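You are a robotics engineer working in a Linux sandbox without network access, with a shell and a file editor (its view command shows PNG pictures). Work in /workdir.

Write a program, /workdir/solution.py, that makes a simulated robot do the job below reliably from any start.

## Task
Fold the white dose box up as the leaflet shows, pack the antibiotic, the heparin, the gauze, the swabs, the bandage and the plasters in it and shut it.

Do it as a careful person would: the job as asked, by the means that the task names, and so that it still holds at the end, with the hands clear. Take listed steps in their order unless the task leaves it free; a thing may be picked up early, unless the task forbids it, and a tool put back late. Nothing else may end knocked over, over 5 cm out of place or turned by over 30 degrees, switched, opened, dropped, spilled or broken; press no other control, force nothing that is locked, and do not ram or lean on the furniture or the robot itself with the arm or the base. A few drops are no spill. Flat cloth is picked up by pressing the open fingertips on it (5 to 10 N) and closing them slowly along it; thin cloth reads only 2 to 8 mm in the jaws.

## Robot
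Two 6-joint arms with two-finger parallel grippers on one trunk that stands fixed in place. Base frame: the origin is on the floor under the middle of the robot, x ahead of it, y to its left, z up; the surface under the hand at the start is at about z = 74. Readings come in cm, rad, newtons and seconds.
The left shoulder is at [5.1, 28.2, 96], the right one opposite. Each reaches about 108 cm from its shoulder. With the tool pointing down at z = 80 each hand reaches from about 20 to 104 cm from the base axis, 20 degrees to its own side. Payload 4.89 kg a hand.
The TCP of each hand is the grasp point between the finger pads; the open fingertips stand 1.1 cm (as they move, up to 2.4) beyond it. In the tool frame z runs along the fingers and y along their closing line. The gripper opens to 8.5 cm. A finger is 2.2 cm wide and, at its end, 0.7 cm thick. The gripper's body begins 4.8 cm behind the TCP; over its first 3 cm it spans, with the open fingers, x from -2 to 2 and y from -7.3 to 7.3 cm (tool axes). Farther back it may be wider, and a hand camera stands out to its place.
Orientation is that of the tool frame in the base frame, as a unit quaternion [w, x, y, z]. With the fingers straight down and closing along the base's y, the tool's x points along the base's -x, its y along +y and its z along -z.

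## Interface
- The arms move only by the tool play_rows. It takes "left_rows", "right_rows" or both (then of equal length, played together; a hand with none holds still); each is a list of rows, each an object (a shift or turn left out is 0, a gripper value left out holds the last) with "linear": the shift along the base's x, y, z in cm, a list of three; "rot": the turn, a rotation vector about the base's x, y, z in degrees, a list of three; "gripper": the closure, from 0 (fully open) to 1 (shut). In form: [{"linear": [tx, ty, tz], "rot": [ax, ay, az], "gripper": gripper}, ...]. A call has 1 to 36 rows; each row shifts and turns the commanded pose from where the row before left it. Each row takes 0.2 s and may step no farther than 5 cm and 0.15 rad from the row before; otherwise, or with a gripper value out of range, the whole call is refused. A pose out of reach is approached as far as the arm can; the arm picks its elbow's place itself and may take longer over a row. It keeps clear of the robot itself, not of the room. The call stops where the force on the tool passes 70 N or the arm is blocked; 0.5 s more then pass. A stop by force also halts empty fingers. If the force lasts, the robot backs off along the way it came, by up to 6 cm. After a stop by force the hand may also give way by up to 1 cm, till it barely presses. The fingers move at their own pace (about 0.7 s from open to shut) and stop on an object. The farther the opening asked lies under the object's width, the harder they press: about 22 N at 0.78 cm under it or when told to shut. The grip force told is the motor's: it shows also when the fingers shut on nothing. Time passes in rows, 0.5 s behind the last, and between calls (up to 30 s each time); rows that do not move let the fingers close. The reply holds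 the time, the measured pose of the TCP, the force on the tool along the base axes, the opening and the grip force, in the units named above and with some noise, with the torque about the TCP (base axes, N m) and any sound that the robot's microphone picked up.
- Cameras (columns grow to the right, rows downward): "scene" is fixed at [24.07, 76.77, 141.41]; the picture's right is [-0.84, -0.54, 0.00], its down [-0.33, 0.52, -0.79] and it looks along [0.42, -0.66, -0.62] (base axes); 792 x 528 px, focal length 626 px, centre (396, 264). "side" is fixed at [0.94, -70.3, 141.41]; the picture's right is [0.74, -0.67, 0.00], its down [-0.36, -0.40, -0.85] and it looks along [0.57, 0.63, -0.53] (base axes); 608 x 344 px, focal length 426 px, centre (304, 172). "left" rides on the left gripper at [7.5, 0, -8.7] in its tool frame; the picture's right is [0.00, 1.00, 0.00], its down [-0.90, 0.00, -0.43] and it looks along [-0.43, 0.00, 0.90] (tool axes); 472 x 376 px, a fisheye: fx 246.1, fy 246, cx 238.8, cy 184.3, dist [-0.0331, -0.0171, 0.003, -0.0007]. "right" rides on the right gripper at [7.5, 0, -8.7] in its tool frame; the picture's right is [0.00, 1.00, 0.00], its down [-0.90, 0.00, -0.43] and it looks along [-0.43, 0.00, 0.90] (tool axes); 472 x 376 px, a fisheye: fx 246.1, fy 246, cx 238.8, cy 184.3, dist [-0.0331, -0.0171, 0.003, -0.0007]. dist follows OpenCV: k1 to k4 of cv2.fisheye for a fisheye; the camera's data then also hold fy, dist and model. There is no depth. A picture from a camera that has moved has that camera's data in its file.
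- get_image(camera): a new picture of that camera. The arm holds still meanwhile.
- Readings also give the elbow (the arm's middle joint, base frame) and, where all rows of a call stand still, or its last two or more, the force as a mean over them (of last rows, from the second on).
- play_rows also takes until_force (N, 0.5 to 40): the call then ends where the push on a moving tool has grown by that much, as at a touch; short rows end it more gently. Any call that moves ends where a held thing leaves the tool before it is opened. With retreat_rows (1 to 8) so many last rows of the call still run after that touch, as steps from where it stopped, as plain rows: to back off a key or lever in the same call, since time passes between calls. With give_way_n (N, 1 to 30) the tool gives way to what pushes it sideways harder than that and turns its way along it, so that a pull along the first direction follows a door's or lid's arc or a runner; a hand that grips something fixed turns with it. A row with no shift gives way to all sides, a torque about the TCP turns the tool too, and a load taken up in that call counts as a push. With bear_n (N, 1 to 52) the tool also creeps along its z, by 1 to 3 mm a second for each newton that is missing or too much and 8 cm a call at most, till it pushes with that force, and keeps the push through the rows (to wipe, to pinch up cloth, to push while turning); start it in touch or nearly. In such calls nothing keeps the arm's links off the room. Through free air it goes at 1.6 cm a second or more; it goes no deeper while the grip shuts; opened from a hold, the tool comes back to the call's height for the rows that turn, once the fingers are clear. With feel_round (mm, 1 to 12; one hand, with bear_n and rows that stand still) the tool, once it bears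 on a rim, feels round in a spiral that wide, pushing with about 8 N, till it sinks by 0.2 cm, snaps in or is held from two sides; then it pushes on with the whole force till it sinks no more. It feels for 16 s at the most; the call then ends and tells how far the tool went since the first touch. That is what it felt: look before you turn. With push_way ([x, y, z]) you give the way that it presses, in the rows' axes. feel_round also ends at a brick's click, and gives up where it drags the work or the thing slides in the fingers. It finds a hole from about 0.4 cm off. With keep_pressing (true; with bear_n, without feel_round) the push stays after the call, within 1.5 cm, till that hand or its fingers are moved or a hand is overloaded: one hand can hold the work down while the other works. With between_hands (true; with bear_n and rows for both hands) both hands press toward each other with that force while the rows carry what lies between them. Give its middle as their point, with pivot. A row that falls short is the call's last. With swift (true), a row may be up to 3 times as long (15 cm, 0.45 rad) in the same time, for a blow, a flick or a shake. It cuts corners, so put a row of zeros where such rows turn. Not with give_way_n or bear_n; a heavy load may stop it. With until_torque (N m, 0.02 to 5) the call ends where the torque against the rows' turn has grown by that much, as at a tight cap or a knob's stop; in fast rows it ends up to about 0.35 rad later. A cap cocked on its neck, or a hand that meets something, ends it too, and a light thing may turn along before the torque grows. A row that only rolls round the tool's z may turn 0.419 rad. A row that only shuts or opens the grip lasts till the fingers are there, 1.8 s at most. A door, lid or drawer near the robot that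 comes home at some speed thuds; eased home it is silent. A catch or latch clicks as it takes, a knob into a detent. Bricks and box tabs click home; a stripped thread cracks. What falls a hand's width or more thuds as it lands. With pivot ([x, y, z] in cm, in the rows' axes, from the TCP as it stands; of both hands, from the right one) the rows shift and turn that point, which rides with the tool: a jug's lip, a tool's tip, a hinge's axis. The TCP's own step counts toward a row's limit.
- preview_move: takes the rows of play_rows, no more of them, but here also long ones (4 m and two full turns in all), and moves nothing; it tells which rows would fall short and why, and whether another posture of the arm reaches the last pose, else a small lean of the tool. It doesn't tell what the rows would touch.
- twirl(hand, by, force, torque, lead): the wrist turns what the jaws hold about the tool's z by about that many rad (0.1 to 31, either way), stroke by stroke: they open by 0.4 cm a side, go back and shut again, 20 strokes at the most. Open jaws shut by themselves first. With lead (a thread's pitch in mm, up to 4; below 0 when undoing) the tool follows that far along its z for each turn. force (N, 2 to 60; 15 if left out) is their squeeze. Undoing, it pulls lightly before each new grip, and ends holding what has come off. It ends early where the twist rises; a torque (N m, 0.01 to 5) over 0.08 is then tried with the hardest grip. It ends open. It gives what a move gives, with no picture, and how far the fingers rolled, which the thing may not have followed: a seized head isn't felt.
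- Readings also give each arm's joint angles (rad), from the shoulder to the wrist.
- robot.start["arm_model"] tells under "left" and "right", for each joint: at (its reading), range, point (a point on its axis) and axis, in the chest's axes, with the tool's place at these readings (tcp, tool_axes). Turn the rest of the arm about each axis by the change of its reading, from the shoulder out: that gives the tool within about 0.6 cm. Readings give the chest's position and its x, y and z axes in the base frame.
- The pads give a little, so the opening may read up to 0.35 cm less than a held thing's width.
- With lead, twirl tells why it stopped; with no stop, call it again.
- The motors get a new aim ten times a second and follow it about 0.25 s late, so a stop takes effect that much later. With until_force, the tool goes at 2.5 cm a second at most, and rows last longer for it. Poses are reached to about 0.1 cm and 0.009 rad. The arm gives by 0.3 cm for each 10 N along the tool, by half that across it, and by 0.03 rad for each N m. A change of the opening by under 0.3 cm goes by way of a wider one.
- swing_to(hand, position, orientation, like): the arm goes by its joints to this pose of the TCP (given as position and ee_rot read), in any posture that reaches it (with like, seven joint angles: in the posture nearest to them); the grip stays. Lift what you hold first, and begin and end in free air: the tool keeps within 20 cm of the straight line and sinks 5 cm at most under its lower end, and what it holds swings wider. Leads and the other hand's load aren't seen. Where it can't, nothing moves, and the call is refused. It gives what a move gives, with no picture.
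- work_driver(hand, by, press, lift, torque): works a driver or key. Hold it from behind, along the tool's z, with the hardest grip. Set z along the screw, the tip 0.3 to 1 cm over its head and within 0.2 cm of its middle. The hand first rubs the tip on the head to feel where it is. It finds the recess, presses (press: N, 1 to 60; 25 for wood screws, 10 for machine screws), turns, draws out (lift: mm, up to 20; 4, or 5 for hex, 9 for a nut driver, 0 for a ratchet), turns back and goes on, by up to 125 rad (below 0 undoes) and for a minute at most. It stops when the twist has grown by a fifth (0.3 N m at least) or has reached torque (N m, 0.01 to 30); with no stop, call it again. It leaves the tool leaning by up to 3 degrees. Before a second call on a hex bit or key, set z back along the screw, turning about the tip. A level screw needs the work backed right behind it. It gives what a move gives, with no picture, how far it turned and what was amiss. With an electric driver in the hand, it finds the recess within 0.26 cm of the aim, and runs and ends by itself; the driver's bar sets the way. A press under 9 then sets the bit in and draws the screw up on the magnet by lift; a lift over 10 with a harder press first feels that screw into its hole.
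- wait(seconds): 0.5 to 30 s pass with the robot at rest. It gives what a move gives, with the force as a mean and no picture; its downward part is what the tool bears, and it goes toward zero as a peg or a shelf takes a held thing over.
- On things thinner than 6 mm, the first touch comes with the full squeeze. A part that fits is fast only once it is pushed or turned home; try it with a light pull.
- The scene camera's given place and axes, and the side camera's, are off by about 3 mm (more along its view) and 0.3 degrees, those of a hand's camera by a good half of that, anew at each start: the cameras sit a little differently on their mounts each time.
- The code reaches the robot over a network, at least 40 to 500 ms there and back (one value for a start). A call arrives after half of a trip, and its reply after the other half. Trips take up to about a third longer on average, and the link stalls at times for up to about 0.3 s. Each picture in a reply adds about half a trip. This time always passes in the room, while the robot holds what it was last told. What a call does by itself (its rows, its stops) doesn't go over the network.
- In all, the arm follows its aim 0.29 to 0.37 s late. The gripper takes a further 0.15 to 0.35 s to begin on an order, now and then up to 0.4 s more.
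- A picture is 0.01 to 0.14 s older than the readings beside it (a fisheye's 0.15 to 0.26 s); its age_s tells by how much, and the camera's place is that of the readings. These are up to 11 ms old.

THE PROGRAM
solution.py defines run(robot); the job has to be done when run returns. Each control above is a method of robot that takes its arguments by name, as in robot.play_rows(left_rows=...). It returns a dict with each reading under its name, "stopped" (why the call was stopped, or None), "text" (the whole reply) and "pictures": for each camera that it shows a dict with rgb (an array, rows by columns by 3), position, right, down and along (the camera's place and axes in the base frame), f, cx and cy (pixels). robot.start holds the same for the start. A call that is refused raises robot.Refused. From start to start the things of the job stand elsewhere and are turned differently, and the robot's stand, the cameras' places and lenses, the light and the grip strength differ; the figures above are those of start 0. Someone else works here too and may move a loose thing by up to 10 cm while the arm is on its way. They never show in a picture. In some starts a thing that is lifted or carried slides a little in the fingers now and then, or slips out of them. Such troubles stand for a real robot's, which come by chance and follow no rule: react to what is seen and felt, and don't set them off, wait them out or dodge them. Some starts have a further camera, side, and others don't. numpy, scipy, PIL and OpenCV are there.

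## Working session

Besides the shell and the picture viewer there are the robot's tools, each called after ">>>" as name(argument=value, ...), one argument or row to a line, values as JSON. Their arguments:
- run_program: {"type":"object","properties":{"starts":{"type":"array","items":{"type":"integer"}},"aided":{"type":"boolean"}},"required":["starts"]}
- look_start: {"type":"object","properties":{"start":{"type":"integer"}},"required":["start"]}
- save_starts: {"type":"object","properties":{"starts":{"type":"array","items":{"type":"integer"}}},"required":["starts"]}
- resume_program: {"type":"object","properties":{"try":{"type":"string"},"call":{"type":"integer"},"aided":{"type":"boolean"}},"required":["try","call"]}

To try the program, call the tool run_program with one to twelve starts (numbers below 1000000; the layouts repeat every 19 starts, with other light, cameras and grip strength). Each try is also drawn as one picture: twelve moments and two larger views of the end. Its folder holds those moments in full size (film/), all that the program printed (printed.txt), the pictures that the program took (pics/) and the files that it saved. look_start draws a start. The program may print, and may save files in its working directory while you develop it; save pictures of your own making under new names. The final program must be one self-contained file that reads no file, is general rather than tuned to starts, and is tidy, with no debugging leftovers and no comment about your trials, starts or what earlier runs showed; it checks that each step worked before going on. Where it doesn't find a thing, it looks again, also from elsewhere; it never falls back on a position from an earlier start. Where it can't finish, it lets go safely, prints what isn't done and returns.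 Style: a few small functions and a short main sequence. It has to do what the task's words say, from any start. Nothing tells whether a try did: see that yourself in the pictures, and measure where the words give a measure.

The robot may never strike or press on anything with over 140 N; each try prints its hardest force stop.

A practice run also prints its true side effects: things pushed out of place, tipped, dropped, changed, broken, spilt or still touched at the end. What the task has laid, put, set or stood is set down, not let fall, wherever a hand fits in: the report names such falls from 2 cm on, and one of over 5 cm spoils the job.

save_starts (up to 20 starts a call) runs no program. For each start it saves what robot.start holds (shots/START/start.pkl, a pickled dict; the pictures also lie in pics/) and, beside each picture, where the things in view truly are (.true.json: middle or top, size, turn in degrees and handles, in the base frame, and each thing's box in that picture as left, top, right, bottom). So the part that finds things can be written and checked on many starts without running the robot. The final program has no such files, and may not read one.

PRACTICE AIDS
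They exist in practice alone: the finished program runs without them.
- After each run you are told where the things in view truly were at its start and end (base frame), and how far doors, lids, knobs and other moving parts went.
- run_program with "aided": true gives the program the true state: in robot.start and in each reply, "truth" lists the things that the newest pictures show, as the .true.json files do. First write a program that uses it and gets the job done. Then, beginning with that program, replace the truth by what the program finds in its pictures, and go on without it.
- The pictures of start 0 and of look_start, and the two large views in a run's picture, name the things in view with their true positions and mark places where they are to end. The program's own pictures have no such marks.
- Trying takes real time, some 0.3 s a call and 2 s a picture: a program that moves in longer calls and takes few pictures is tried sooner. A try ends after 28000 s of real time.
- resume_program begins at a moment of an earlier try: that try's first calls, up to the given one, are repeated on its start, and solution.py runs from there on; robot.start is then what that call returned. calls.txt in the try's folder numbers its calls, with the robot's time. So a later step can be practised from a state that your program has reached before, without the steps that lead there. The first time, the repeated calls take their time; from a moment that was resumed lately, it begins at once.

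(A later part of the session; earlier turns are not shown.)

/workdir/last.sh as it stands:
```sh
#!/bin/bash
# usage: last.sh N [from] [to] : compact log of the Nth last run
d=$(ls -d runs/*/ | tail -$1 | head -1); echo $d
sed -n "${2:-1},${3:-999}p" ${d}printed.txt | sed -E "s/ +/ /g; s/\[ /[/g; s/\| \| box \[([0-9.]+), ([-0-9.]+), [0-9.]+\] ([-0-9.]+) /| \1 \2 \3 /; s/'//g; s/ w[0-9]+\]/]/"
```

>>> run_program(
  starts=[0,8,13],
  aided=true,
)

```text
start 0: the program ran to its end; ended at 169 s after 58 calls; force stops 0; side effects: dose box is still touched; picture: runs/009_start0/film.png
truly, at the start (base frame, cm): white dose box middle [63.8, 9.6, 74.1], turned 163.0 degrees; antibiotic middle [55.8, 41.5, 75.1], turned 90.0 degrees; white dose box inside top [63.8, 9.4, 74.3], turned 163.0 degrees; heparin middle [88.8, 38.4, 75.0], turned -105.0 degrees; gauze middle [65.1, 38.9, 75.0], turned -122.0 degrees; swabs middle [77.2, -33.1, 75.1], turned 83.0 degrees; bandage middle [56.0, -33.6, 75.2], turned -12.0 degrees; plasters middle [64.1, -50.2, 74.9], turned -92.0 degrees; white dose box right front ear middle [54.3, 25.4, 74.1], turned to -0.0 degrees (shut 90.0, open 0.0); white dose box wall top middle [68.4, 24.2, 74.1], turned to -0.0 degrees (shut 90.0, open 0.0); white dose box front wall middle [67.5, 21.3, 74.1], turned to -0.0 degrees (shut 90.0, open 0.0); white dose box inner wall middle [69.3, 27.0, 74.1], turned to -0.0 degrees (shut 90.0, open 0.0); white dose box lid middle [56.6, -13.5, 74.1], turned to 0.0 degrees (shut 90.0, open 0.0); white dose box lid flap middle [53.2, -24.3, 74.1], turned to 0.0 degrees (shut 90.0, open 0.0); white dose box right lid wing middle [44.3, -10.0, 74.1], turned to 0.0 degrees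 (shut 90.0, open 0.0); white dose box right side middle [50.7, 13.7, 74.1], turned to 0.0 degrees (shut 90.0, open 0.0)
truly, at the end (base frame, cm): white dose box middle [64.1, 9.5, 74.1], turned 163.0 degrees; antibiotic middle [55.8, 41.5, 75.1], turned 90.0 degrees; white dose box inside top [64.1, 9.4, 74.3], turned 163.0 degrees; heparin middle [88.8, 38.4, 75.0], turned -105.0 degrees; gauze middle [65.1, 38.9, 75.0], turned -122.0 degrees; swabs middle [77.2, -33.1, 75.1], turned 83.0 degrees; bandage middle [56.0, -33.6, 75.2], turned -12.0 degrees; plasters middle [64.1, -50.2, 74.9], turned -92.0 degrees; white dose box back wall middle [60.4, -2.2, 74.2], turned to 0.3 degrees (shut 90.0, open 0.0); white dose box left back ear middle [71.6, -5.6, 76.7], turned to -1.2 degrees (shut 90.0, open 0.0); white dose box left side middle [75.2, 6.1, 76.8], turned to 80.6 degrees (shut 90.0, open 0.0); white dose box left front ear middle [75.1, 15.8, 77.2], turned to 91.8 degrees (shut 90.0, open 0.0); white dose box front wall middle [67.8, 21.3, 74.4], turned to 6.2 degrees (shut 90.0, open 0.0); white dose box wall top middle [68.6, 24.1, 74.8], turned to -0.7 degrees (shut 90.0, open 0.0); white dose box right back ear middle [47.3, 1.9, 74.2], turned to 0.5 degrees (shut 90.0, open 0.0); white dose box right side middle [50.9, 13.6, 74.2], turned to 0.2 degrees (shut 90.0, open 0.0)
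truly, parts that move: white dose box right front ear turns from 90 (shut) to 0 (open) degrees: -0 at the start, -0 to -0 on the way, -0 at the end; white dose box wall top turns from 90 (shut) to 0 (open) degrees: -0 at the start, -0.7 to 10.4 on the way, -0.7 at the end; white dose box front wall turns from 90 (shut) to 0 (open) degrees: -0 at the start, -0 to 26.6 on the way, 6.2 at the end; white dose box inner wall turns from 90 (shut) to 0 (open) degrees: -0 at the start, -0.3 to 9.3 on the way, -0.3 at the end; white dose box lid turns from 90 (shut) to 0 (open) degrees: 0 at the start, -0.3 to 0 on the way, -0.3 at the end; white dose box lid flap turns from 90 (shut) to 0 (open) degrees: 0 at the start, 0 to 0 on the way, 0 at the end; white dose box right lid wing turns from 90 (shut) to 0 (open) degrees: 0 at the start, 0 to 0 on the way, 0 at the end; white dose box right side turns from 90 (shut) to 0 (open) degrees: 0 at the start, 0 to 0.2 on the way, 0.2 at the end
:[10.49  5.51 11.28] F[-0.3  0.3  0. ] o1.72 |  | box [64.1, 9.5, 74.1] 163.0 0 {'lfe': 91.8, 'ls': 80.6, 'lbe': -1.2}
[135.6 w280] beside l:[ 0.08 22.51 -0.01] F[-3.6 -2.7  7.8] o0.01 |  | box [64.1, 9.5, 74.1] 163.0 0 {'wt': 0.6, 'lbe': -1.2, 'ls': 80.6}
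[137.6 w285] edge l:[ 0.2  21.88 -0.02] F[ 0.1 10.7  6.7] o0.01 |  | box [64.1, 9.5, 74.1] 163.0 0 {'wt': 0.6, 'lbe': -1.2, 'ls': 80.6, 'lfe': 91.8}
[141.3 w294] pry l:[ 0.15 19.7   6.44] F[ 1.5  3.  -0.1] o0.01 |  | box [64.1, 9.5, 74.1] 163.0 0 {'iw': 9.3, 'wt': 10.4, 'fw': 26.6, 'lbe': -1.2, 'ls': 80.6, 'lfe': 91.8}
[143.3 w299] let go l:[ 0.   22.62  0.54] F[-0.2 -0.8  0.3] o0.01 |  | box [64.1, 9.5, 74.1] 163.0 0 {'wt': -0.7, 'fw': 6.2, 'lbe': -1.2, 'ls': 80.6}
[146.9 w306] turn l:[ 0.02 23.98  5.98] F[-0.   0.4 -0.9] o0.01 |  | box [64.1, 9.5, 74.1] 163.0 0 {'wt': -0.7, 'lbe': -1.2, 'ls': 80.6, 'fw': 6.2}
[150.8 w312] wall up l:[ 0.1  12.64  9.68] F[ 0.1 -0.5 -0.1] o4.63 |  | box [64.1, 9.5, 74.1] 163.0 0 {'wt': -0.7, 'fw': 6.2, 'lfe': 91.8, 'lbe': -1.2, 'ls': 80.6}
[153.2 w317] over l:[0.13 8.43 6.4 ] F[-0.2 -0.1  0.2] o4.63 |  | box [64.1, 9.5, 74.1] 163.0 0 {'fw': 6.2, 'lfe': 91.8, 'wt': -0.7, 'lbe': -1.2, 'ls': 80.6}
[155.6 w324] down l:[0.03 7.62 3.54] F[ 0.6  0.4 -0.2] o4.63 |  | box [64.1, 9.5, 74.1] 163.0 0 {'fw': 6.2, 'lfe': 91.8, 'wt': -0.7, 'lbe': -1.2, 'ls': 80.6}
[157.5 w328] down l:[0.07 7.58 1.22] F[0.4 0.3 0. ] o4.63 |  | box [64.1, 9.5, 74.1] 163.0 0 {'fw': 6.2, 'wt': -0.7, 'lfe': 91.8, 'lbe': -1.2, 'ls': 80.6}
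[159.1 w331] pinch l:[0.07 8.28 1.25] F[0.7 0.1 0.2] o3.04 |  | box [64.1, 9.5, 74.1] 163.0 0 {'fw': 6.2, 'wt': -0.7, 'lfe': 91.8, 'lbe': -1.2, 'ls': 80.6}
[161.6 w336] pinch l:[0.12 8.93 1.26] F[-0.6  0.3  1.2] o1.82 |  | box [64.1, 9.5, 74.1] 163.0 0 {'fw': 6.2, 'wt': -0.7, 'lfe': 91.8, 'lbe': -1.2, 'ls': 80.6}
[163.5 w339] pinch l:[0.09 9.3  1.19] F[-0.2  0.8  0.3] o0.0 |  | box [64.1, 9.5, 74.1] 163.0 0 {'fw': 6.2, 'wt': -0.7, 'lfe': 91.8, 'lbe': -1.2, 'ls': 80.6}
[165.2 w342] wait l:[0.12 9.22 1.23] F[1.6 0.5 0. ] o0.0 r:[ 0.17 -4.95  0.4 ] F[-0.2 -2.1 38.1] o0.0 |  | box [64.1, 9.5, 74.1] 163.0 0 {'fw': 6.2, 'wt': -0.7, 'lfe': 91.8, 'lbe': -1.2, 'ls': 80.6}
[167.2 w346] open l:[0.14 9.28 1.18] F[-0.3  0.6  0.6] o3.01 |  | box [64.1, 9.5, 74.1] 163.0 0 {'fw': 6.2, 'wt': -0.7, 'lfe': 91.8, 'lbe': -1.2, 'ls': 80.6}
[168.6 w348] up l:[-0.07  9.06 11.95] F[ 0.  -0.4 -0.6] o3.01 |  | box [64.1, 9.5, 74.1] 163.0 0 {'lbe': -1.2, 'ls': 80.6, 'lfe': 91.8, 'fw': 6.2, 'wt': -0.7}

start 8: the program ran to its end; ended at 136 s after 52 calls; force stops 0; side effects: dose box is still touched; picture: runs/009_start8/film.png
truly, at the start (base frame, cm): white dose box middle [65.5, 6.3, 74.1], turned 163.0 degrees; antibiotic middle [71.4, 44.8, 75.1], turned 164.0 degrees; white dose box inside top [65.5, 6.1, 74.3], turned 163.0 degrees; heparin middle [57.3, 38.1, 75.0], turned -111.0 degrees; gauze middle [85.4, 32.4, 75.0], turned 30.0 degrees; swabs middle [74.6, -35.4, 75.1], turned -111.0 degrees; bandage middle [72.0, -51.8, 75.2], turned -30.0 degrees; plasters middle [95.5, -40.9, 74.9], turned -61.0 degrees; white dose box right front ear middle [56.0, 22.1, 74.1], turned to -0.0 degrees (shut 90.0, open 0.0); white dose box inner wall middle [71.0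, 23.7, 74.1], turned to -0.0 degrees (shut 90.0, open 0.0); white dose box wall top middle [70.1, 20.9, 74.1], turned to -0.0 degrees (shut 90.0, open 0.0); white dose box front wall middle [69.2, 18.0, 74.1], turned to -0.0 degrees (shut 90.0, open 0.0); white dose box left lid wing middle [70.4, -20.9, 74.1], turned to 0.0 degrees (shut 90.0, open 0.0); white dose box lid flap middle [54.9, -27.6, 74.1], turned to 0.0 degrees (shut 90.0, open 0.0); white dose box lid middle [58.3, -16.7, 74.1], turned to 0.0 degrees (shut 90.0, open 0.0); white dose box right side middle [52.4, 10.4, 74.1], turned to 0.0 degrees (shut 90.0, open 0.0)
truly, at the end (base frame, cm): white dose box middle [65.9, 6.2, 74.1], turned 162.0 degrees; antibiotic middle [71.4, 44.8, 75.1], turned 164.0 degrees; white dose box inside top [65.8, 6.0, 74.3], turned 162.0 degrees; heparin middle [57.3, 38.1, 75.0], turned -111.0 degrees; gauze middle [85.4, 32.4, 75.0], turned 30.0 degrees; swabs middle [74.6, -35.4, 75.1], turned -111.0 degrees; bandage middle [72.0, -51.8, 75.2], turned -30.0 degrees; plasters middle [95.5, -40.9, 74.9], turned -61.0 degrees; white dose box back wall middle [62.2, -5.6, 74.2], turned to 0.3 degrees (shut 90.0, open 0.0); white dose box left side middle [77.0, 2.7, 76.8], turned to 79.9 degrees (shut 90.0, open 0.0); white dose box left back ear middle [73.3, -9.0, 76.7], turned to -0.8 degrees (shut 90.0, open 0.0); white dose box left front ear middle [77.0, 12.4, 77.3], turned to 91.8 degrees (shut 90.0, open 0.0); white dose box front wall middle [69.6, 17.9, 74.4], turned to 4.7 degrees (shut 90.0, open 0.0); white dose box right side middle [52.7, 10.3, 74.2], turned to 0.1 degrees (shut 90.0, open 0.0); white dose box right back ear middle [49.0, -1.3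, 74.2], turned to 0.4 degrees (shut 90.0, open 0.0); white dose box wall top middle [70.5, 20.8, 74.6], turned to -0.8 degrees (shut 90.0, open 0.0)
truly, parts that move: white dose box right front ear turns from 90 (shut) to 0 (open) degrees: -0 at the start, -0 to -0 on the way, -0 at the end; white dose box inner wall turns from 90 (shut) to 0 (open) degrees: -0 at the start, -0.5 to 13 on the way, -0.5 at the end; white dose box wall top turns from 90 (shut) to 0 (open) degrees: -0 at the start, -0.9 to 14.2 on the way, -0.8 at the end; white dose box front wall turns from 90 (shut) to 0 (open) degrees: -0 at the start, -0 to 24 on the way, 4.7 at the end; white dose box left lid wing turns from 90 (shut) to 0 (open) degrees: 0 at the start, 0 to 0 on the way, 0 at the end; white dose box lid flap turns from 90 (shut) to 0 (open) degrees: 0 at the start, 0 to 0 on the way, 0 at the end; white dose box lid turns from 90 (shut) to 0 (open) degrees: 0 at the start, -0.3 to 0 on the way, -0.3 at the end; white dose box right side turns from 90 (shut) to 0 (open) degrees: 0 at the start, 0 to 0.1 on the way, 0.1 at the end

[100.5 w211] edge l:[ 0.08 21.81 -0.02] F[-1.2  8.7  8.1] o0.0 |  | box [65.9, 6.2, 74.1] 162.0 0 {'wt': 0.7, 'ls': 79.9, 'lbe': -0.8}
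[101.9 w217] edge l:[ 0.08 21.8  -0.02] F[0.9 9.1 7.6] o0.0 |  | box [65.9, 6.2, 74.1] 162.0 0 {'wt': 0.7, 'ls': 79.9, 'lbe': -0.8}
[103.4 w222] edge l:[ 0.08 21.81 -0.01] F[ 0.2 11.9  6.6] o0.0 |  | box [65.9, 6.2, 74.1] 162.0 0 {'wt': 0.7, 'ls': 79.9, 'lbe': -0.8}
[107.0 w231] pry l:[ 0.07 19.39  6.52] F[0.  7.6 2.1] o0.0 |  | box [65.9, 6.2, 74.1] 162.0 0 {'iw': 13.0, 'wt': 14.2, 'fw': 24.0, 'ls': 79.9, 'lbe': -0.8, 'lfe': 91.9}
[109.1 w235] let go l:[ 0.05 22.46  0.5 ] F[-0.6  0.8  0.3] o0.0 |  | box [65.9, 6.2, 74.1] 162.0 0 {'wt': -0.9, 'fw': 4.7, 'ls': 79.9, 'lbe': -0.8}
[112.8 w245] turn l:[ 0.16 23.9   6.09] F[-0.2  0.6 -0.1] o0.0 |  | box [65.9, 6.2, 74.1] 162.0 0 {'wt': -0.9, 'ls': 79.9, 'lbe': -0.8, 'fw': 4.7}
[116.6 w253] wall up l:[ 0.03 12.42  9.68] F[ 0.7  0.2 -0.7] o4.6 |  | box [65.9, 6.2, 74.1] 162.0 0 {'fw': 4.7, 'wt': -0.9, 'lfe': 91.9, 'ls': 79.9, 'lbe': -0.8}
[119.0 w261] over l:[0.09 8.32 6.38] F[-0.2 -0.1 -0.4] o4.6 |  | box [65.9, 6.2, 74.1] 162.0 0 {'fw': 4.7, 'lfe': 91.9, 'wt': -0.9, 'ls': 79.9, 'lbe': -0.8}
[121.6 w269] down l:[0.11 7.47 3.59] F[ 0.7  0.2 -0.2] o4.6 |  | box [65.9, 6.2, 74.1] 162.0 0 {'fw': 4.7, 'lfe': 91.9, 'wt': -0.9, 'ls': 79.9, 'lbe': -0.8}
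[123.4 w272] down l:[-0.01  7.44  1.22] F[ 0.8  0.8 -0.4] o4.6 |  | box [65.9, 6.2, 74.1] 162.0 0 {'fw': 4.7, 'wt': -0.9, 'lfe': 91.9, 'ls': 79.9, 'lbe': -0.8}
[125.0 w276] pinch l:[0.07 8.26 1.21] F[-1.2 -0.4  0.5] o3.02 |  | box [65.9, 6.2, 74.1] 162.0 0 {'fw': 4.7, 'wt': -0.9, 'lfe': 91.9, 'ls': 79.9, 'lbe': -0.8}
[126.7 w278] pinch l:[0.07 8.76 1.29] F[-0.   0.1 -0.7] o1.77 |  | box [65.9, 6.2, 74.1] 162.0 0 {'fw': 4.7, 'wt': -0.9, 'lfe': 91.8, 'ls': 79.9, 'lbe': -0.8}
[129.6 w283] pinch l:[0.07 9.19 1.29] F[-0.6 -0.3 -0.6] o0.0 |  | box [65.9, 6.2, 74.1] 162.0 0 {'fw': 4.7, 'wt': -0.9, 'lfe': 91.8, 'ls': 79.9, 'lbe': -0.8}
[131.3 w287] wait l:[0.08 9.19 1.3 ] F[-0.9  0.5  1. ] o0.0 r:[-0.21 -4.62  0.4 ] F[ 0.4 -2.1 38.4] o0.0 |  | box [65.9, 6.2, 74.1] 162.0 0 {'fw': 4.7, 'wt': -0.9, 'lfe': 91.8, 'ls': 79.9, 'lbe': -0.8}
[133.3 w292] open l:[0.05 9.21 1.32] F[-0.1  0.4 -1.2] o3.01 |  | box [65.9, 6.2, 74.1] 162.0 0 {'fw': 4.7, 'wt': -0.8, 'lfe': 91.8, 'ls': 79.9, 'lbe': -0.8}
[134.8 w295] up l:[ 0.04  9.07 12.09] F[ 0.9 -0.6 -0.5] o3.01 |  | box [65.9, 6.2, 74.1] 162.0 0 {'ls': 79.9, 'lbe': -0.8, 'lfe': 91.8, 'fw': 4.7, 'wt': -0.8}

start 13: the program ran to its end; ended at 139 s after 51 calls; force stops 0; side effects: dose box is still touched; picture: runs/009_start13/film.png
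truly, at the start (base frame, cm): white dose box middle [65.1, 6.3, 74.1], turned 153.0 degrees; antibiotic middle [64.2, 44.2, 75.1], turned -141.0 degrees; white dose box inside top [65.0, 6.2, 74.3], turned 153.0 degrees; heparin middle [58.0, 34.6, 75.0], turned 129.0 degrees; gauze middle [81.9, 44.2, 75.0], turned 4.0 degrees; swabs middle [65.3, -30.4, 75.1], turned -178.0 degrees; bandage middle [56.9, -36.0, 75.2], turned 104.0 degrees; plasters middle [78.9, -31.7, 74.9], turned 41.0 degrees; white dose box left lid wing middle [65.2, -21.3, 74.1], turned to 0.0 degrees (shut 90.0, open 0.0); white dose box lid flap middle [48.8, -25.2, 74.1], turned to 0.0 degrees (shut 90.0, open 0.0); white dose box lid middle [54.0, -15.1, 74.1], turned to -0.0 degrees (shut 90.0, open 0.0); white dose box right front ear middle [58.5, 23.6, 74.1], turned to -0.0 degrees (shut 90.0, open 0.0); white dose box left back ear middle [71.7, -10.9, 74.1], turned to 0.0 degrees (shut 90.0, open 0.0); white dose box back wall middle [59.4, -4.6, 74.1], turned to -0.0 degrees (shut 90.0, open 0.0); white dose box right lid wing middle [42.5, -9.5, 74.1], turned to 0.0 degrees (shut 90.0, open 0.0); white dose box right side middle [52.8, 12.7, 74.1], turned to 0.0 degrees (shut 90.0, open 0.0)
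truly, at the end (base frame, cm): white dose box middle [65.3, 6.3, 74.1], turned 153.0 degrees; antibiotic middle [64.2, 44.2, 75.1], turned -141.0 degrees; white dose box inside top [65.2, 6.2, 74.3], turned 153.0 degrees; heparin middle [58.0, 34.6, 75.0], turned 129.0 degrees; gauze middle [81.9, 44.2, 75.0], turned 4.0 degrees; swabs middle [65.3, -30.5, 75.1], turned -178.0 degrees; bandage middle [56.9, -36.0, 75.2], turned 104.0 degrees; plasters middle [78.9, -31.7, 74.9], turned 41.0 degrees; white dose box back wall middle [59.7, -4.7, 74.2], turned to 0.3 degrees (shut 90.0, open 0.0); white dose box left back ear middle [70.1, -9.9, 76.7], turned to -0.2 degrees (shut 90.0, open 0.0); white dose box left side middle [75.7, 1.0, 76.8], turned to 79.5 degrees (shut 90.0, open 0.0); white dose box left front ear middle [77.2, 10.4, 77.3], turned to 94.5 degrees (shut 90.0, open 0.0); white dose box front wall middle [70.9, 17.3, 74.4], turned to 5.2 degrees (shut 90.0, open 0.0); white dose box wall top middle [72.3, 19.9, 74.7], turned to -0.7 degrees (shut 90.0, open 0.0); white dose box right back ear middle [47.4, 1.7, 74.2], turned to 0.4 degrees (shut 90.0, open 0.0); white dose box right side middle [53.0, 12.6, 74.2], turned to 0.2 degrees (shut 90.0, open 0.0)
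truly, parts that move: white dose box left lid wing turns from 90 (shut) to 0 (open) degrees: 0 at the start, 0 to 0 on the way, 0 at the end; white dose box lid flap turns from 90 (shut) to 0 (open) degrees: 0 at the start, 0 to 0 on the way, 0 at the end; white dose box lid turns from 90 (shut) to 0 (open) degrees: -0 at the start, -0.3 to -0 on the way, -0.3 at the end; white dose box right front ear turns from 90 (shut) to 0 (open) degrees: -0 at the start, -0 to -0 on the way, -0 at the end; white dose box left back ear turns from 90 (shut) to 0 (open) degrees: 0 at the start, -0.2 to 0.3 on the way, -0.2 at the end; white dose box back wall turns from 90 (shut) to 0 (open) degrees: -0 at the start, -0 to 0.3 on the way, 0.3 at the end; white dose box right lid wing turns from 90 (shut) to 0 (open) degrees: 0 at the start, 0 to 0 on the way, 0 at the end; white dose box right side turns from 90 (shut) to 0 (open) degrees: 0 at the start, 0 to 0.2 on the way, 0.2 at the end
-0.2 -0.2] o1.85 |  | box [65.3, 6.3, 74.1] 153.0 0 {'lfe': 94.6, 'ls': 79.5}
[99.7 w219] beside l:[ 0.03 22.6  -0.02] F[-4.7 -1.3  9.2] o0.04 |  | box [65.3, 6.3, 74.1] 153.0 0 {'wt': 0.7, 'ls': 79.5}
[101.8 w224] edge l:[ 0.15 21.85  0.  ] F[-2.2  6.9  7.2] o0.04 |  | box [65.3, 6.3, 74.1] 153.0 0 {'wt': 0.7, 'ls': 79.5}
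[103.4 w228] edge l:[ 0.15 21.84  0.01] F[-1.8  9.2  6.9] o0.04 |  | box [65.3, 6.3, 74.1] 153.0 0 {'wt': 0.7, 'ls': 79.5}
[105.0 w232] edge l:[ 0.15 21.83  0.01] F[ 0.5 13.3  6.3] o0.04 |  | box [65.3, 6.3, 74.1] 153.0 0 {'wt': 0.7, 'ls': 79.5}
[108.7 w243] pry l:[ 0.16 19.4   6.49] F[0.8 5.3 2.8] o0.04 |  | box [65.3, 6.3, 74.1] 153.0 0 {'iw': 12.5, 'wt': 13.7, 'fw': 24.6, 'ls': 79.5, 'lfe': 94.5}
[111.1 w248] let go l:[ 0.13 22.59  0.49] F[ 1.5 -0.  -0.2] o0.04 |  | box [65.3, 6.3, 74.1] 153.0 0 {'wt': -0.8, 'fw': 5.1, 'ls': 79.5}
[114.9 w257] turn l:[ 0.12 24.05  5.98] F[ 0.8  0.5 -0.6] o0.04 |  | box [65.3, 6.3, 74.1] 153.0 0 {'wt': -0.8, 'ls': 79.5, 'fw': 5.1}
[118.9 w268] wall up l:[ 0.05 12.55  9.72] F[-0.4  0.   0.2] o4.67 |  | box [65.3, 6.3, 74.1] 153.0 0 {'fw': 5.2, 'wt': -0.8, 'lfe': 94.5, 'ls': 79.5}
[121.5 w272] over l:[0.03 8.39 6.4 ] F[-0.4 -0.4  0.8] o4.67 |  | box [65.3, 6.3, 74.1] 153.0 0 {'fw': 5.2, 'lfe': 94.5, 'wt': -0.8, 'ls': 79.5}
[124.4 w283] down l:[0.1  7.64 3.55] F[0.1 0.6 0.3] o4.67 |  | box [65.3, 6.3, 74.1] 153.0 0 {'fw': 5.2, 'lfe': 94.5, 'wt': -0.8, 'ls': 79.5}
[126.3 w289] down l:[0.1  7.66 1.3 ] F[-0.2  0.1  0.5] o4.67 |  | box [65.3, 6.3, 74.1] 153.0 0 {'fw': 5.2, 'wt': -0.8, 'lfe': 94.5, 'ls': 79.5}
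[128.1 w292] pinch l:[0.08 8.28 1.27] F[-0.1  0.   0.8] o3.01 |  | box [65.3, 6.3, 74.1] 153.0 0 {'fw': 5.2, 'wt': -0.8, 'lfe': 94.5, 'ls': 79.5}
[130.5 w297] pinch l:[0.13 8.93 1.19] F[-0.6 -0.6  0.1] o1.78 |  | box [65.3, 6.3, 74.1] 153.0 0 {'fw': 5.2, 'wt': -0.8, 'lfe': 94.5, 'ls': 79.5}
[132.5 w299] pinch l:[0.1  9.26 1.16] F[ 0.4  0.2 -0.1] o0.01 |  | box [65.3, 6.3, 74.1] 153.0 0 {'fw': 5.2, 'wt': -0.8, 'lfe': 94.5, 'ls': 79.5}
[134.3 w303] wait l:[0.1  9.26 1.17] F[-0.8 -0.1 -0.1] o0.01 r:[-0.04 -4.98  0.4 ] F[-1.3 -1.1 40.4] o0.03 |  | box [65.3, 6.3, 74.1] 153.0 0 {'fw': 5.2, 'wt': -0.8, 'lfe': 94.5, 'ls': 79.5}
[136.5 w306] open l:[0.11 9.26 1.21] F[0.1 0.  1.1] o3.02 |  | box [65.3, 6.3, 74.1] 153.0 0 {'fw': 5.2, 'wt': -0.8, 'lfe': 94.5, 'ls': 79.5}
[138.1 w310] up l:[ 0.31  9.27 11.94] F[-0.7  0.4  0.2] o3.02 |  | box [65.3, 6.3, 74.1] 153.0 0 {'ls': 79.5, 'lfe': 94.5, 'fw': 5.2, 'wt': -0.7}
```

```bash
cd /workdir; ./last.sh 3 | grep -v "^\[.*wait.*xx" | sed -E 's/ r:\[.*o0\.0[0-9]? \|/ |/' | head -62
```

```text
runs/009_start0/
[3.0] to pin | 63.8 9.6 163.0 0 {}
[5.5] press l:[-7.48 13.9 30.49] F[-0.5 0.6 0. ] o8.5 | 63.9 9.6 163.0 0 {}
[9.2] beside l:[18.14 6.01 0.09] F[-2.1 -1. 4.2] o0.02 | 63.9 9.6 163.0 0 {}
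[11.4] edge l:[17.45 6.17 0.1 ] F[17.6 3.2 2.7] o0.02 | 63.8 9.6 163.0 0 {}
[15.0] pry l:[15.37 6.13 4.29] F[10. 1.8 4.9] o0.02 | 63.7 9.7 163.0 0 {ls: 50.7}
[18.0] let go l:[18.23 6. 0.61] F[-0. -0.3 -0.5] o0.02 | 63.7 9.7 163.0 0 {ls: 21.9}
[22.2] over l:[9.48 5.91 3.17] F[2.9 -1.4 3.5] o0.02 | 63.7 9.7 163.0 0 {ls: 133.4}
[24.9] wait l:[9.46 5.92 3.14] F[2.5 -2.5 1.5] o0.02 | 63.7 9.7 163.0 0 {ls: 133.9}
[26.5] released l:[14.41 5.89 3.84] F[0.2 -0.2 -0.5] o0.02 | 63.8 9.7 163.0 0 {ls: 74.6}
[29.1] over l:[9.46 5.98 3.18] F[2.7 -2.2 2.9] o0.02 | 63.8 9.7 163.0 0 {ls: 133.7}
[34.8] wait l:[9.45 6. 3.17] F[2.5 -1.6 2.8] o0.02 | 63.8 9.7 163.0 0 {ls: 134.0}
[36.4] released l:[14.7 5.92 4.08] F[0.7 -0.1 -1. ] o0.02 | 63.8 9.7 163.0 0 {ls: 79.1}
[39.0] over l:[9.37 5.96 3.13] F[4.6 -2.1 3.1] o0.02 | 63.8 9.7 163.0 0 {lfe: -0.9, ls: 134.9, lbe: -0.9}
[49.7] wait l:[9.35 5.98 3.12] F[5.1 0.4 3.1] o0.02 | 63.8 9.7 163.0 0 {lfe: -1.7, ls: 135.2, lbe: -1.7}
[51.3] released l:[14.66 6.02 4.03] F[0.5 -0.6 -0.6] o0.02 | 63.8 9.7 163.0 0 {lfe: -1.3, ls: 80.4, lbe: -1.3}
[54.0] over l:[9.45 5.98 3.09] F[0.8 -1.6 3.5] o0.02 | 63.8 9.7 163.0 0 {lfe: -1.3, ls: 134.6, lbe: -1.3}
[74.6] wait l:[9.46 6.01 3.08] F[1.4 -0.7 2.9] o0.02 | 63.8 9.7 163.0 0 {lfe: -1.3, ls: 134.6, lbe: -1.3}
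[76.2] released l:[14.69 6.03 3.93] F[0.7 0. -0.1] o0.02 | 63.8 9.7 163.0 0 {lfe: -1.3, ls: 80.4, lbe: -1.3}
[77.5] up l:[14.58 6.04 8.85] F[0.2 -1. -0.2] o0.02 | 63.8 9.7 163.0 0 {lfe: -1.3, ls: 80.4, lbe: -1.3}
[81.1] beside l:[-18.13 6.03 0.09] F[-4.2 0.1 10.9] o0.02 | 63.8 9.7 163.0 0 {lbe: -1.3, ls: 80.4}
[83.4] edge l:[-17.38 6.04 0.08] F[-17.8 0.9 14.5] o0.02 | 63.9 9.6 163.0 0 {lbe: -1.3, ls: 80.4}
[87.0] pry l:[-15.04 5.93 3.92] F[-0.8 0.2 -0.2] o0.02 | 64.1 9.5 163.0 0 {lbe: -1.3, ls: 80.3}
[89.0] let go l:[-18.13 5.98 0.56] F[0.1 0.6 -0.7] o0.02 | 64.1 9.5 163.0 0 {lbe: -1.3, ls: 80.3}
[93.3] over l:[-9.23 6. 2.91] F[0.1 -0.2 -1.4] o0.02 | 64.1 9.5 163.0 0 {lbe: -1.3, ls: 80.3}
[103.9] wait l:[-9.24 6. 2.92] F[0. 0.3 0.4] o0.02 | 64.1 9.5 163.0 0 {lbe: -1.3, ls: 80.3}
[105.5] released l:[-14.6 6.07 3.97] F[1. -0.2 0.7] o0.02 | 64.1 9.5 163.0 0 {lbe: -1.3, ls: 80.3}
[106.8] up l:[-14.68 6.04 8.86] F[-0.6 0. -0.1] o0.02 | 64.1 9.5 163.0 0 {lbe: -1.3, ls: 80.3}
[110.6] beside ear l:[-16.64 12.21 2.94] F[0.5 -0.6 -0.6] o5.01 | 64.1 9.5 163.0 0 {lbe: -1.3, ls: 80.3}
[114.2] sweep l:[-11.21 6.56 2.91] F[-0.1 0.2 -0.4] o5.01 | 64.1 9.5 163.0 0 {lbe: -1.3, ls: 80.3}
[116.3] pinch l:[-10.33 5.54 2.94] F[-0.2 -0.3 0.2] o1.84 | 64.1 9.5 163.0 0 {lbe: -1.3, ls: 80.3}
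[118.0] wait l:[-10.34 5.53 2.94] F[1.3 0.2 -0.4] o1.84 | 64.1 9.5 163.0 0 {lbe: -1.3, ls: 80.3}
[119.6] off l:[-10.5 5.51 11. ] F[0.3 0.5 0.5] o1.84 | 64.1 9.5 163.0 0 {lbe: -1.3, ls: 80.3}
[122.5] beside ear l:[17.05 12.2 3. ] F[-0.8 -0.7 0.4] o5.03 | 64.1 9.5 163.0 0 {lfe: -1.2, lbe: -1.3, ls: 80.3}
[126.1] sweep l:[11.19 6.61 2.93] F[-0.3 0.9 -0.1] o5.03 | 64.1 9.5 163.0 0 {lfe: 141.6, ls: 80.1, lbe: -1.3, wt: 0.6}
[128.8] pinch l:[10.51 5.62 3.04] F[0.4 0.2 -0.6] o1.81 | 64.1 9.5 163.0 0 {lfe: 162.6, ls: 88.9, lbe: -1.3, wt: 0.6}
[130.5] wait l:[10.51 5.62 3.04] F[0.6 0.7 0. ] o1.81 | 64.1 9.5 163.0 0 {lfe: 162.6, ls: 88.9, lbe: -1.2, wt: 0.6}
[132.3] off l:[10.49 5.51 11.28] F[-0.3 0.3 0. ] o1.72 | 64.1 9.5 163.0 0 {lfe: 91.8, ls: 80.6, lbe: -1.2}
[135.6] beside l:[0.08 22.51 -0.01] F[-3.6 -2.7 7.8] o0.01 | 64.1 9.5 163.0 0 {wt: 0.6, lbe: -1.2, ls: 80.6}
[137.6] edge l:[0.2 21.88 -0.02] F[0.1 10.7 6.7] o0.01 | 64.1 9.5 163.0 0 {wt: 0.6, lbe: -1.2, ls: 80.6, lfe: 91.8}
[141.3] pry l:[0.15 19.7 6.44] F[1.5 3. -0.1] o0.01 | 64.1 9.5 163.0 0 {iw: 9.3, wt: 10.4, fw: 26.6, lbe: -1.2, ls: 80.6, lfe: 91.8}
[143.3] let go l:[0. 22.62 0.54] F[-0.2 -0.8 0.3] o0.01 | 64.1 9.5 163.0 0 {wt: -0.7, fw: 6.2, lbe: -1.2, ls: 80.6}
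[146.9] turn l:[0.02 23.98 5.98] F[-0. 0.4 -0.9] o0.01 | 64.1 9.5 163.0 0 {wt: -0.7, lbe: -1.2, ls: 80.6, fw: 6.2}
[150.8] wall up l:[0.1 12.64 9.68] F[0.1 -0.5 -0.1] o4.63 | 64.1 9.5 163.0 0 {wt: -0.7, fw: 6.2, lfe: 91.8, lbe: -1.2, ls: 80.6}
[153.2] over l:[0.13 8.43 6.4 ] F[-0.2 -0.1 0.2] o4.63 | 64.1 9.5 163.0 0 {fw: 6.2, lfe: 91.8, wt: -0.7, lbe: -1.2, ls: 80.6}
[155.6] down l:[0.03 7.62 3.54] F[0.6 0.4 -0.2] o4.63 | 64.1 9.5 163.0 0 {fw: 6.2, lfe: 91.8, wt: -0.7, lbe: -1.2, ls: 80.6}
[157.5] down l:[0.07 7.58 1.22] F[0.4 0.3 0. ] o4.63 | 64.1 9.5 163.0 0 {fw: 6.2, wt: -0.7, lfe: 91.8, lbe: -1.2, ls: 80.6}
[159.1] pinch l:[0.07 8.28 1.25] F[0.7 0.1 0.2] o3.04 | 64.1 9.5 163.0 0 {fw: 6.2, wt: -0.7, lfe: 91.8, lbe: -1.2, ls: 80.6}
[161.6] pinch l:[0.12 8.93 1.26] F[-0.6 0.3 1.2] o1.82 | 64.1 9.5 163.0 0 {fw: 6.2, wt: -0.7, lfe: 91.8, lbe: -1.2, ls: 80.6}
[163.5] pinch l:[0.09 9.3 1.19] F[-0.2 0.8 0.3] o0.0 | 64.1 9.5 163.0 0 {fw: 6.2, wt: -0.7, lfe: 91.8, lbe: -1.2, ls: 80.6}
[165.2] wait l:[0.12 9.22 1.23] F[1.6 0.5 0. ] o0.0 | 64.1 9.5 163.0 0 {fw: 6.2, wt: -0.7, lfe: 91.8, lbe: -1.2, ls: 80.6}
[167.2] open l:[0.14 9.28 1.18] F[-0.3 0.6 0.6] o3.01 | 64.1 9.5 163.0 0 {fw: 6.2, wt: -0.7, lfe: 91.8, lbe: -1.2, ls: 80.6}
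[168.6] up l:[-0.07 9.06 11.95] F[0. -0.4 -0.6] o3.01 | 64.1 9.5 163.0 0 {lbe: -1.2, ls: 80.6, lfe: 91.8, fw: 6.2, wt: -0.7}
```

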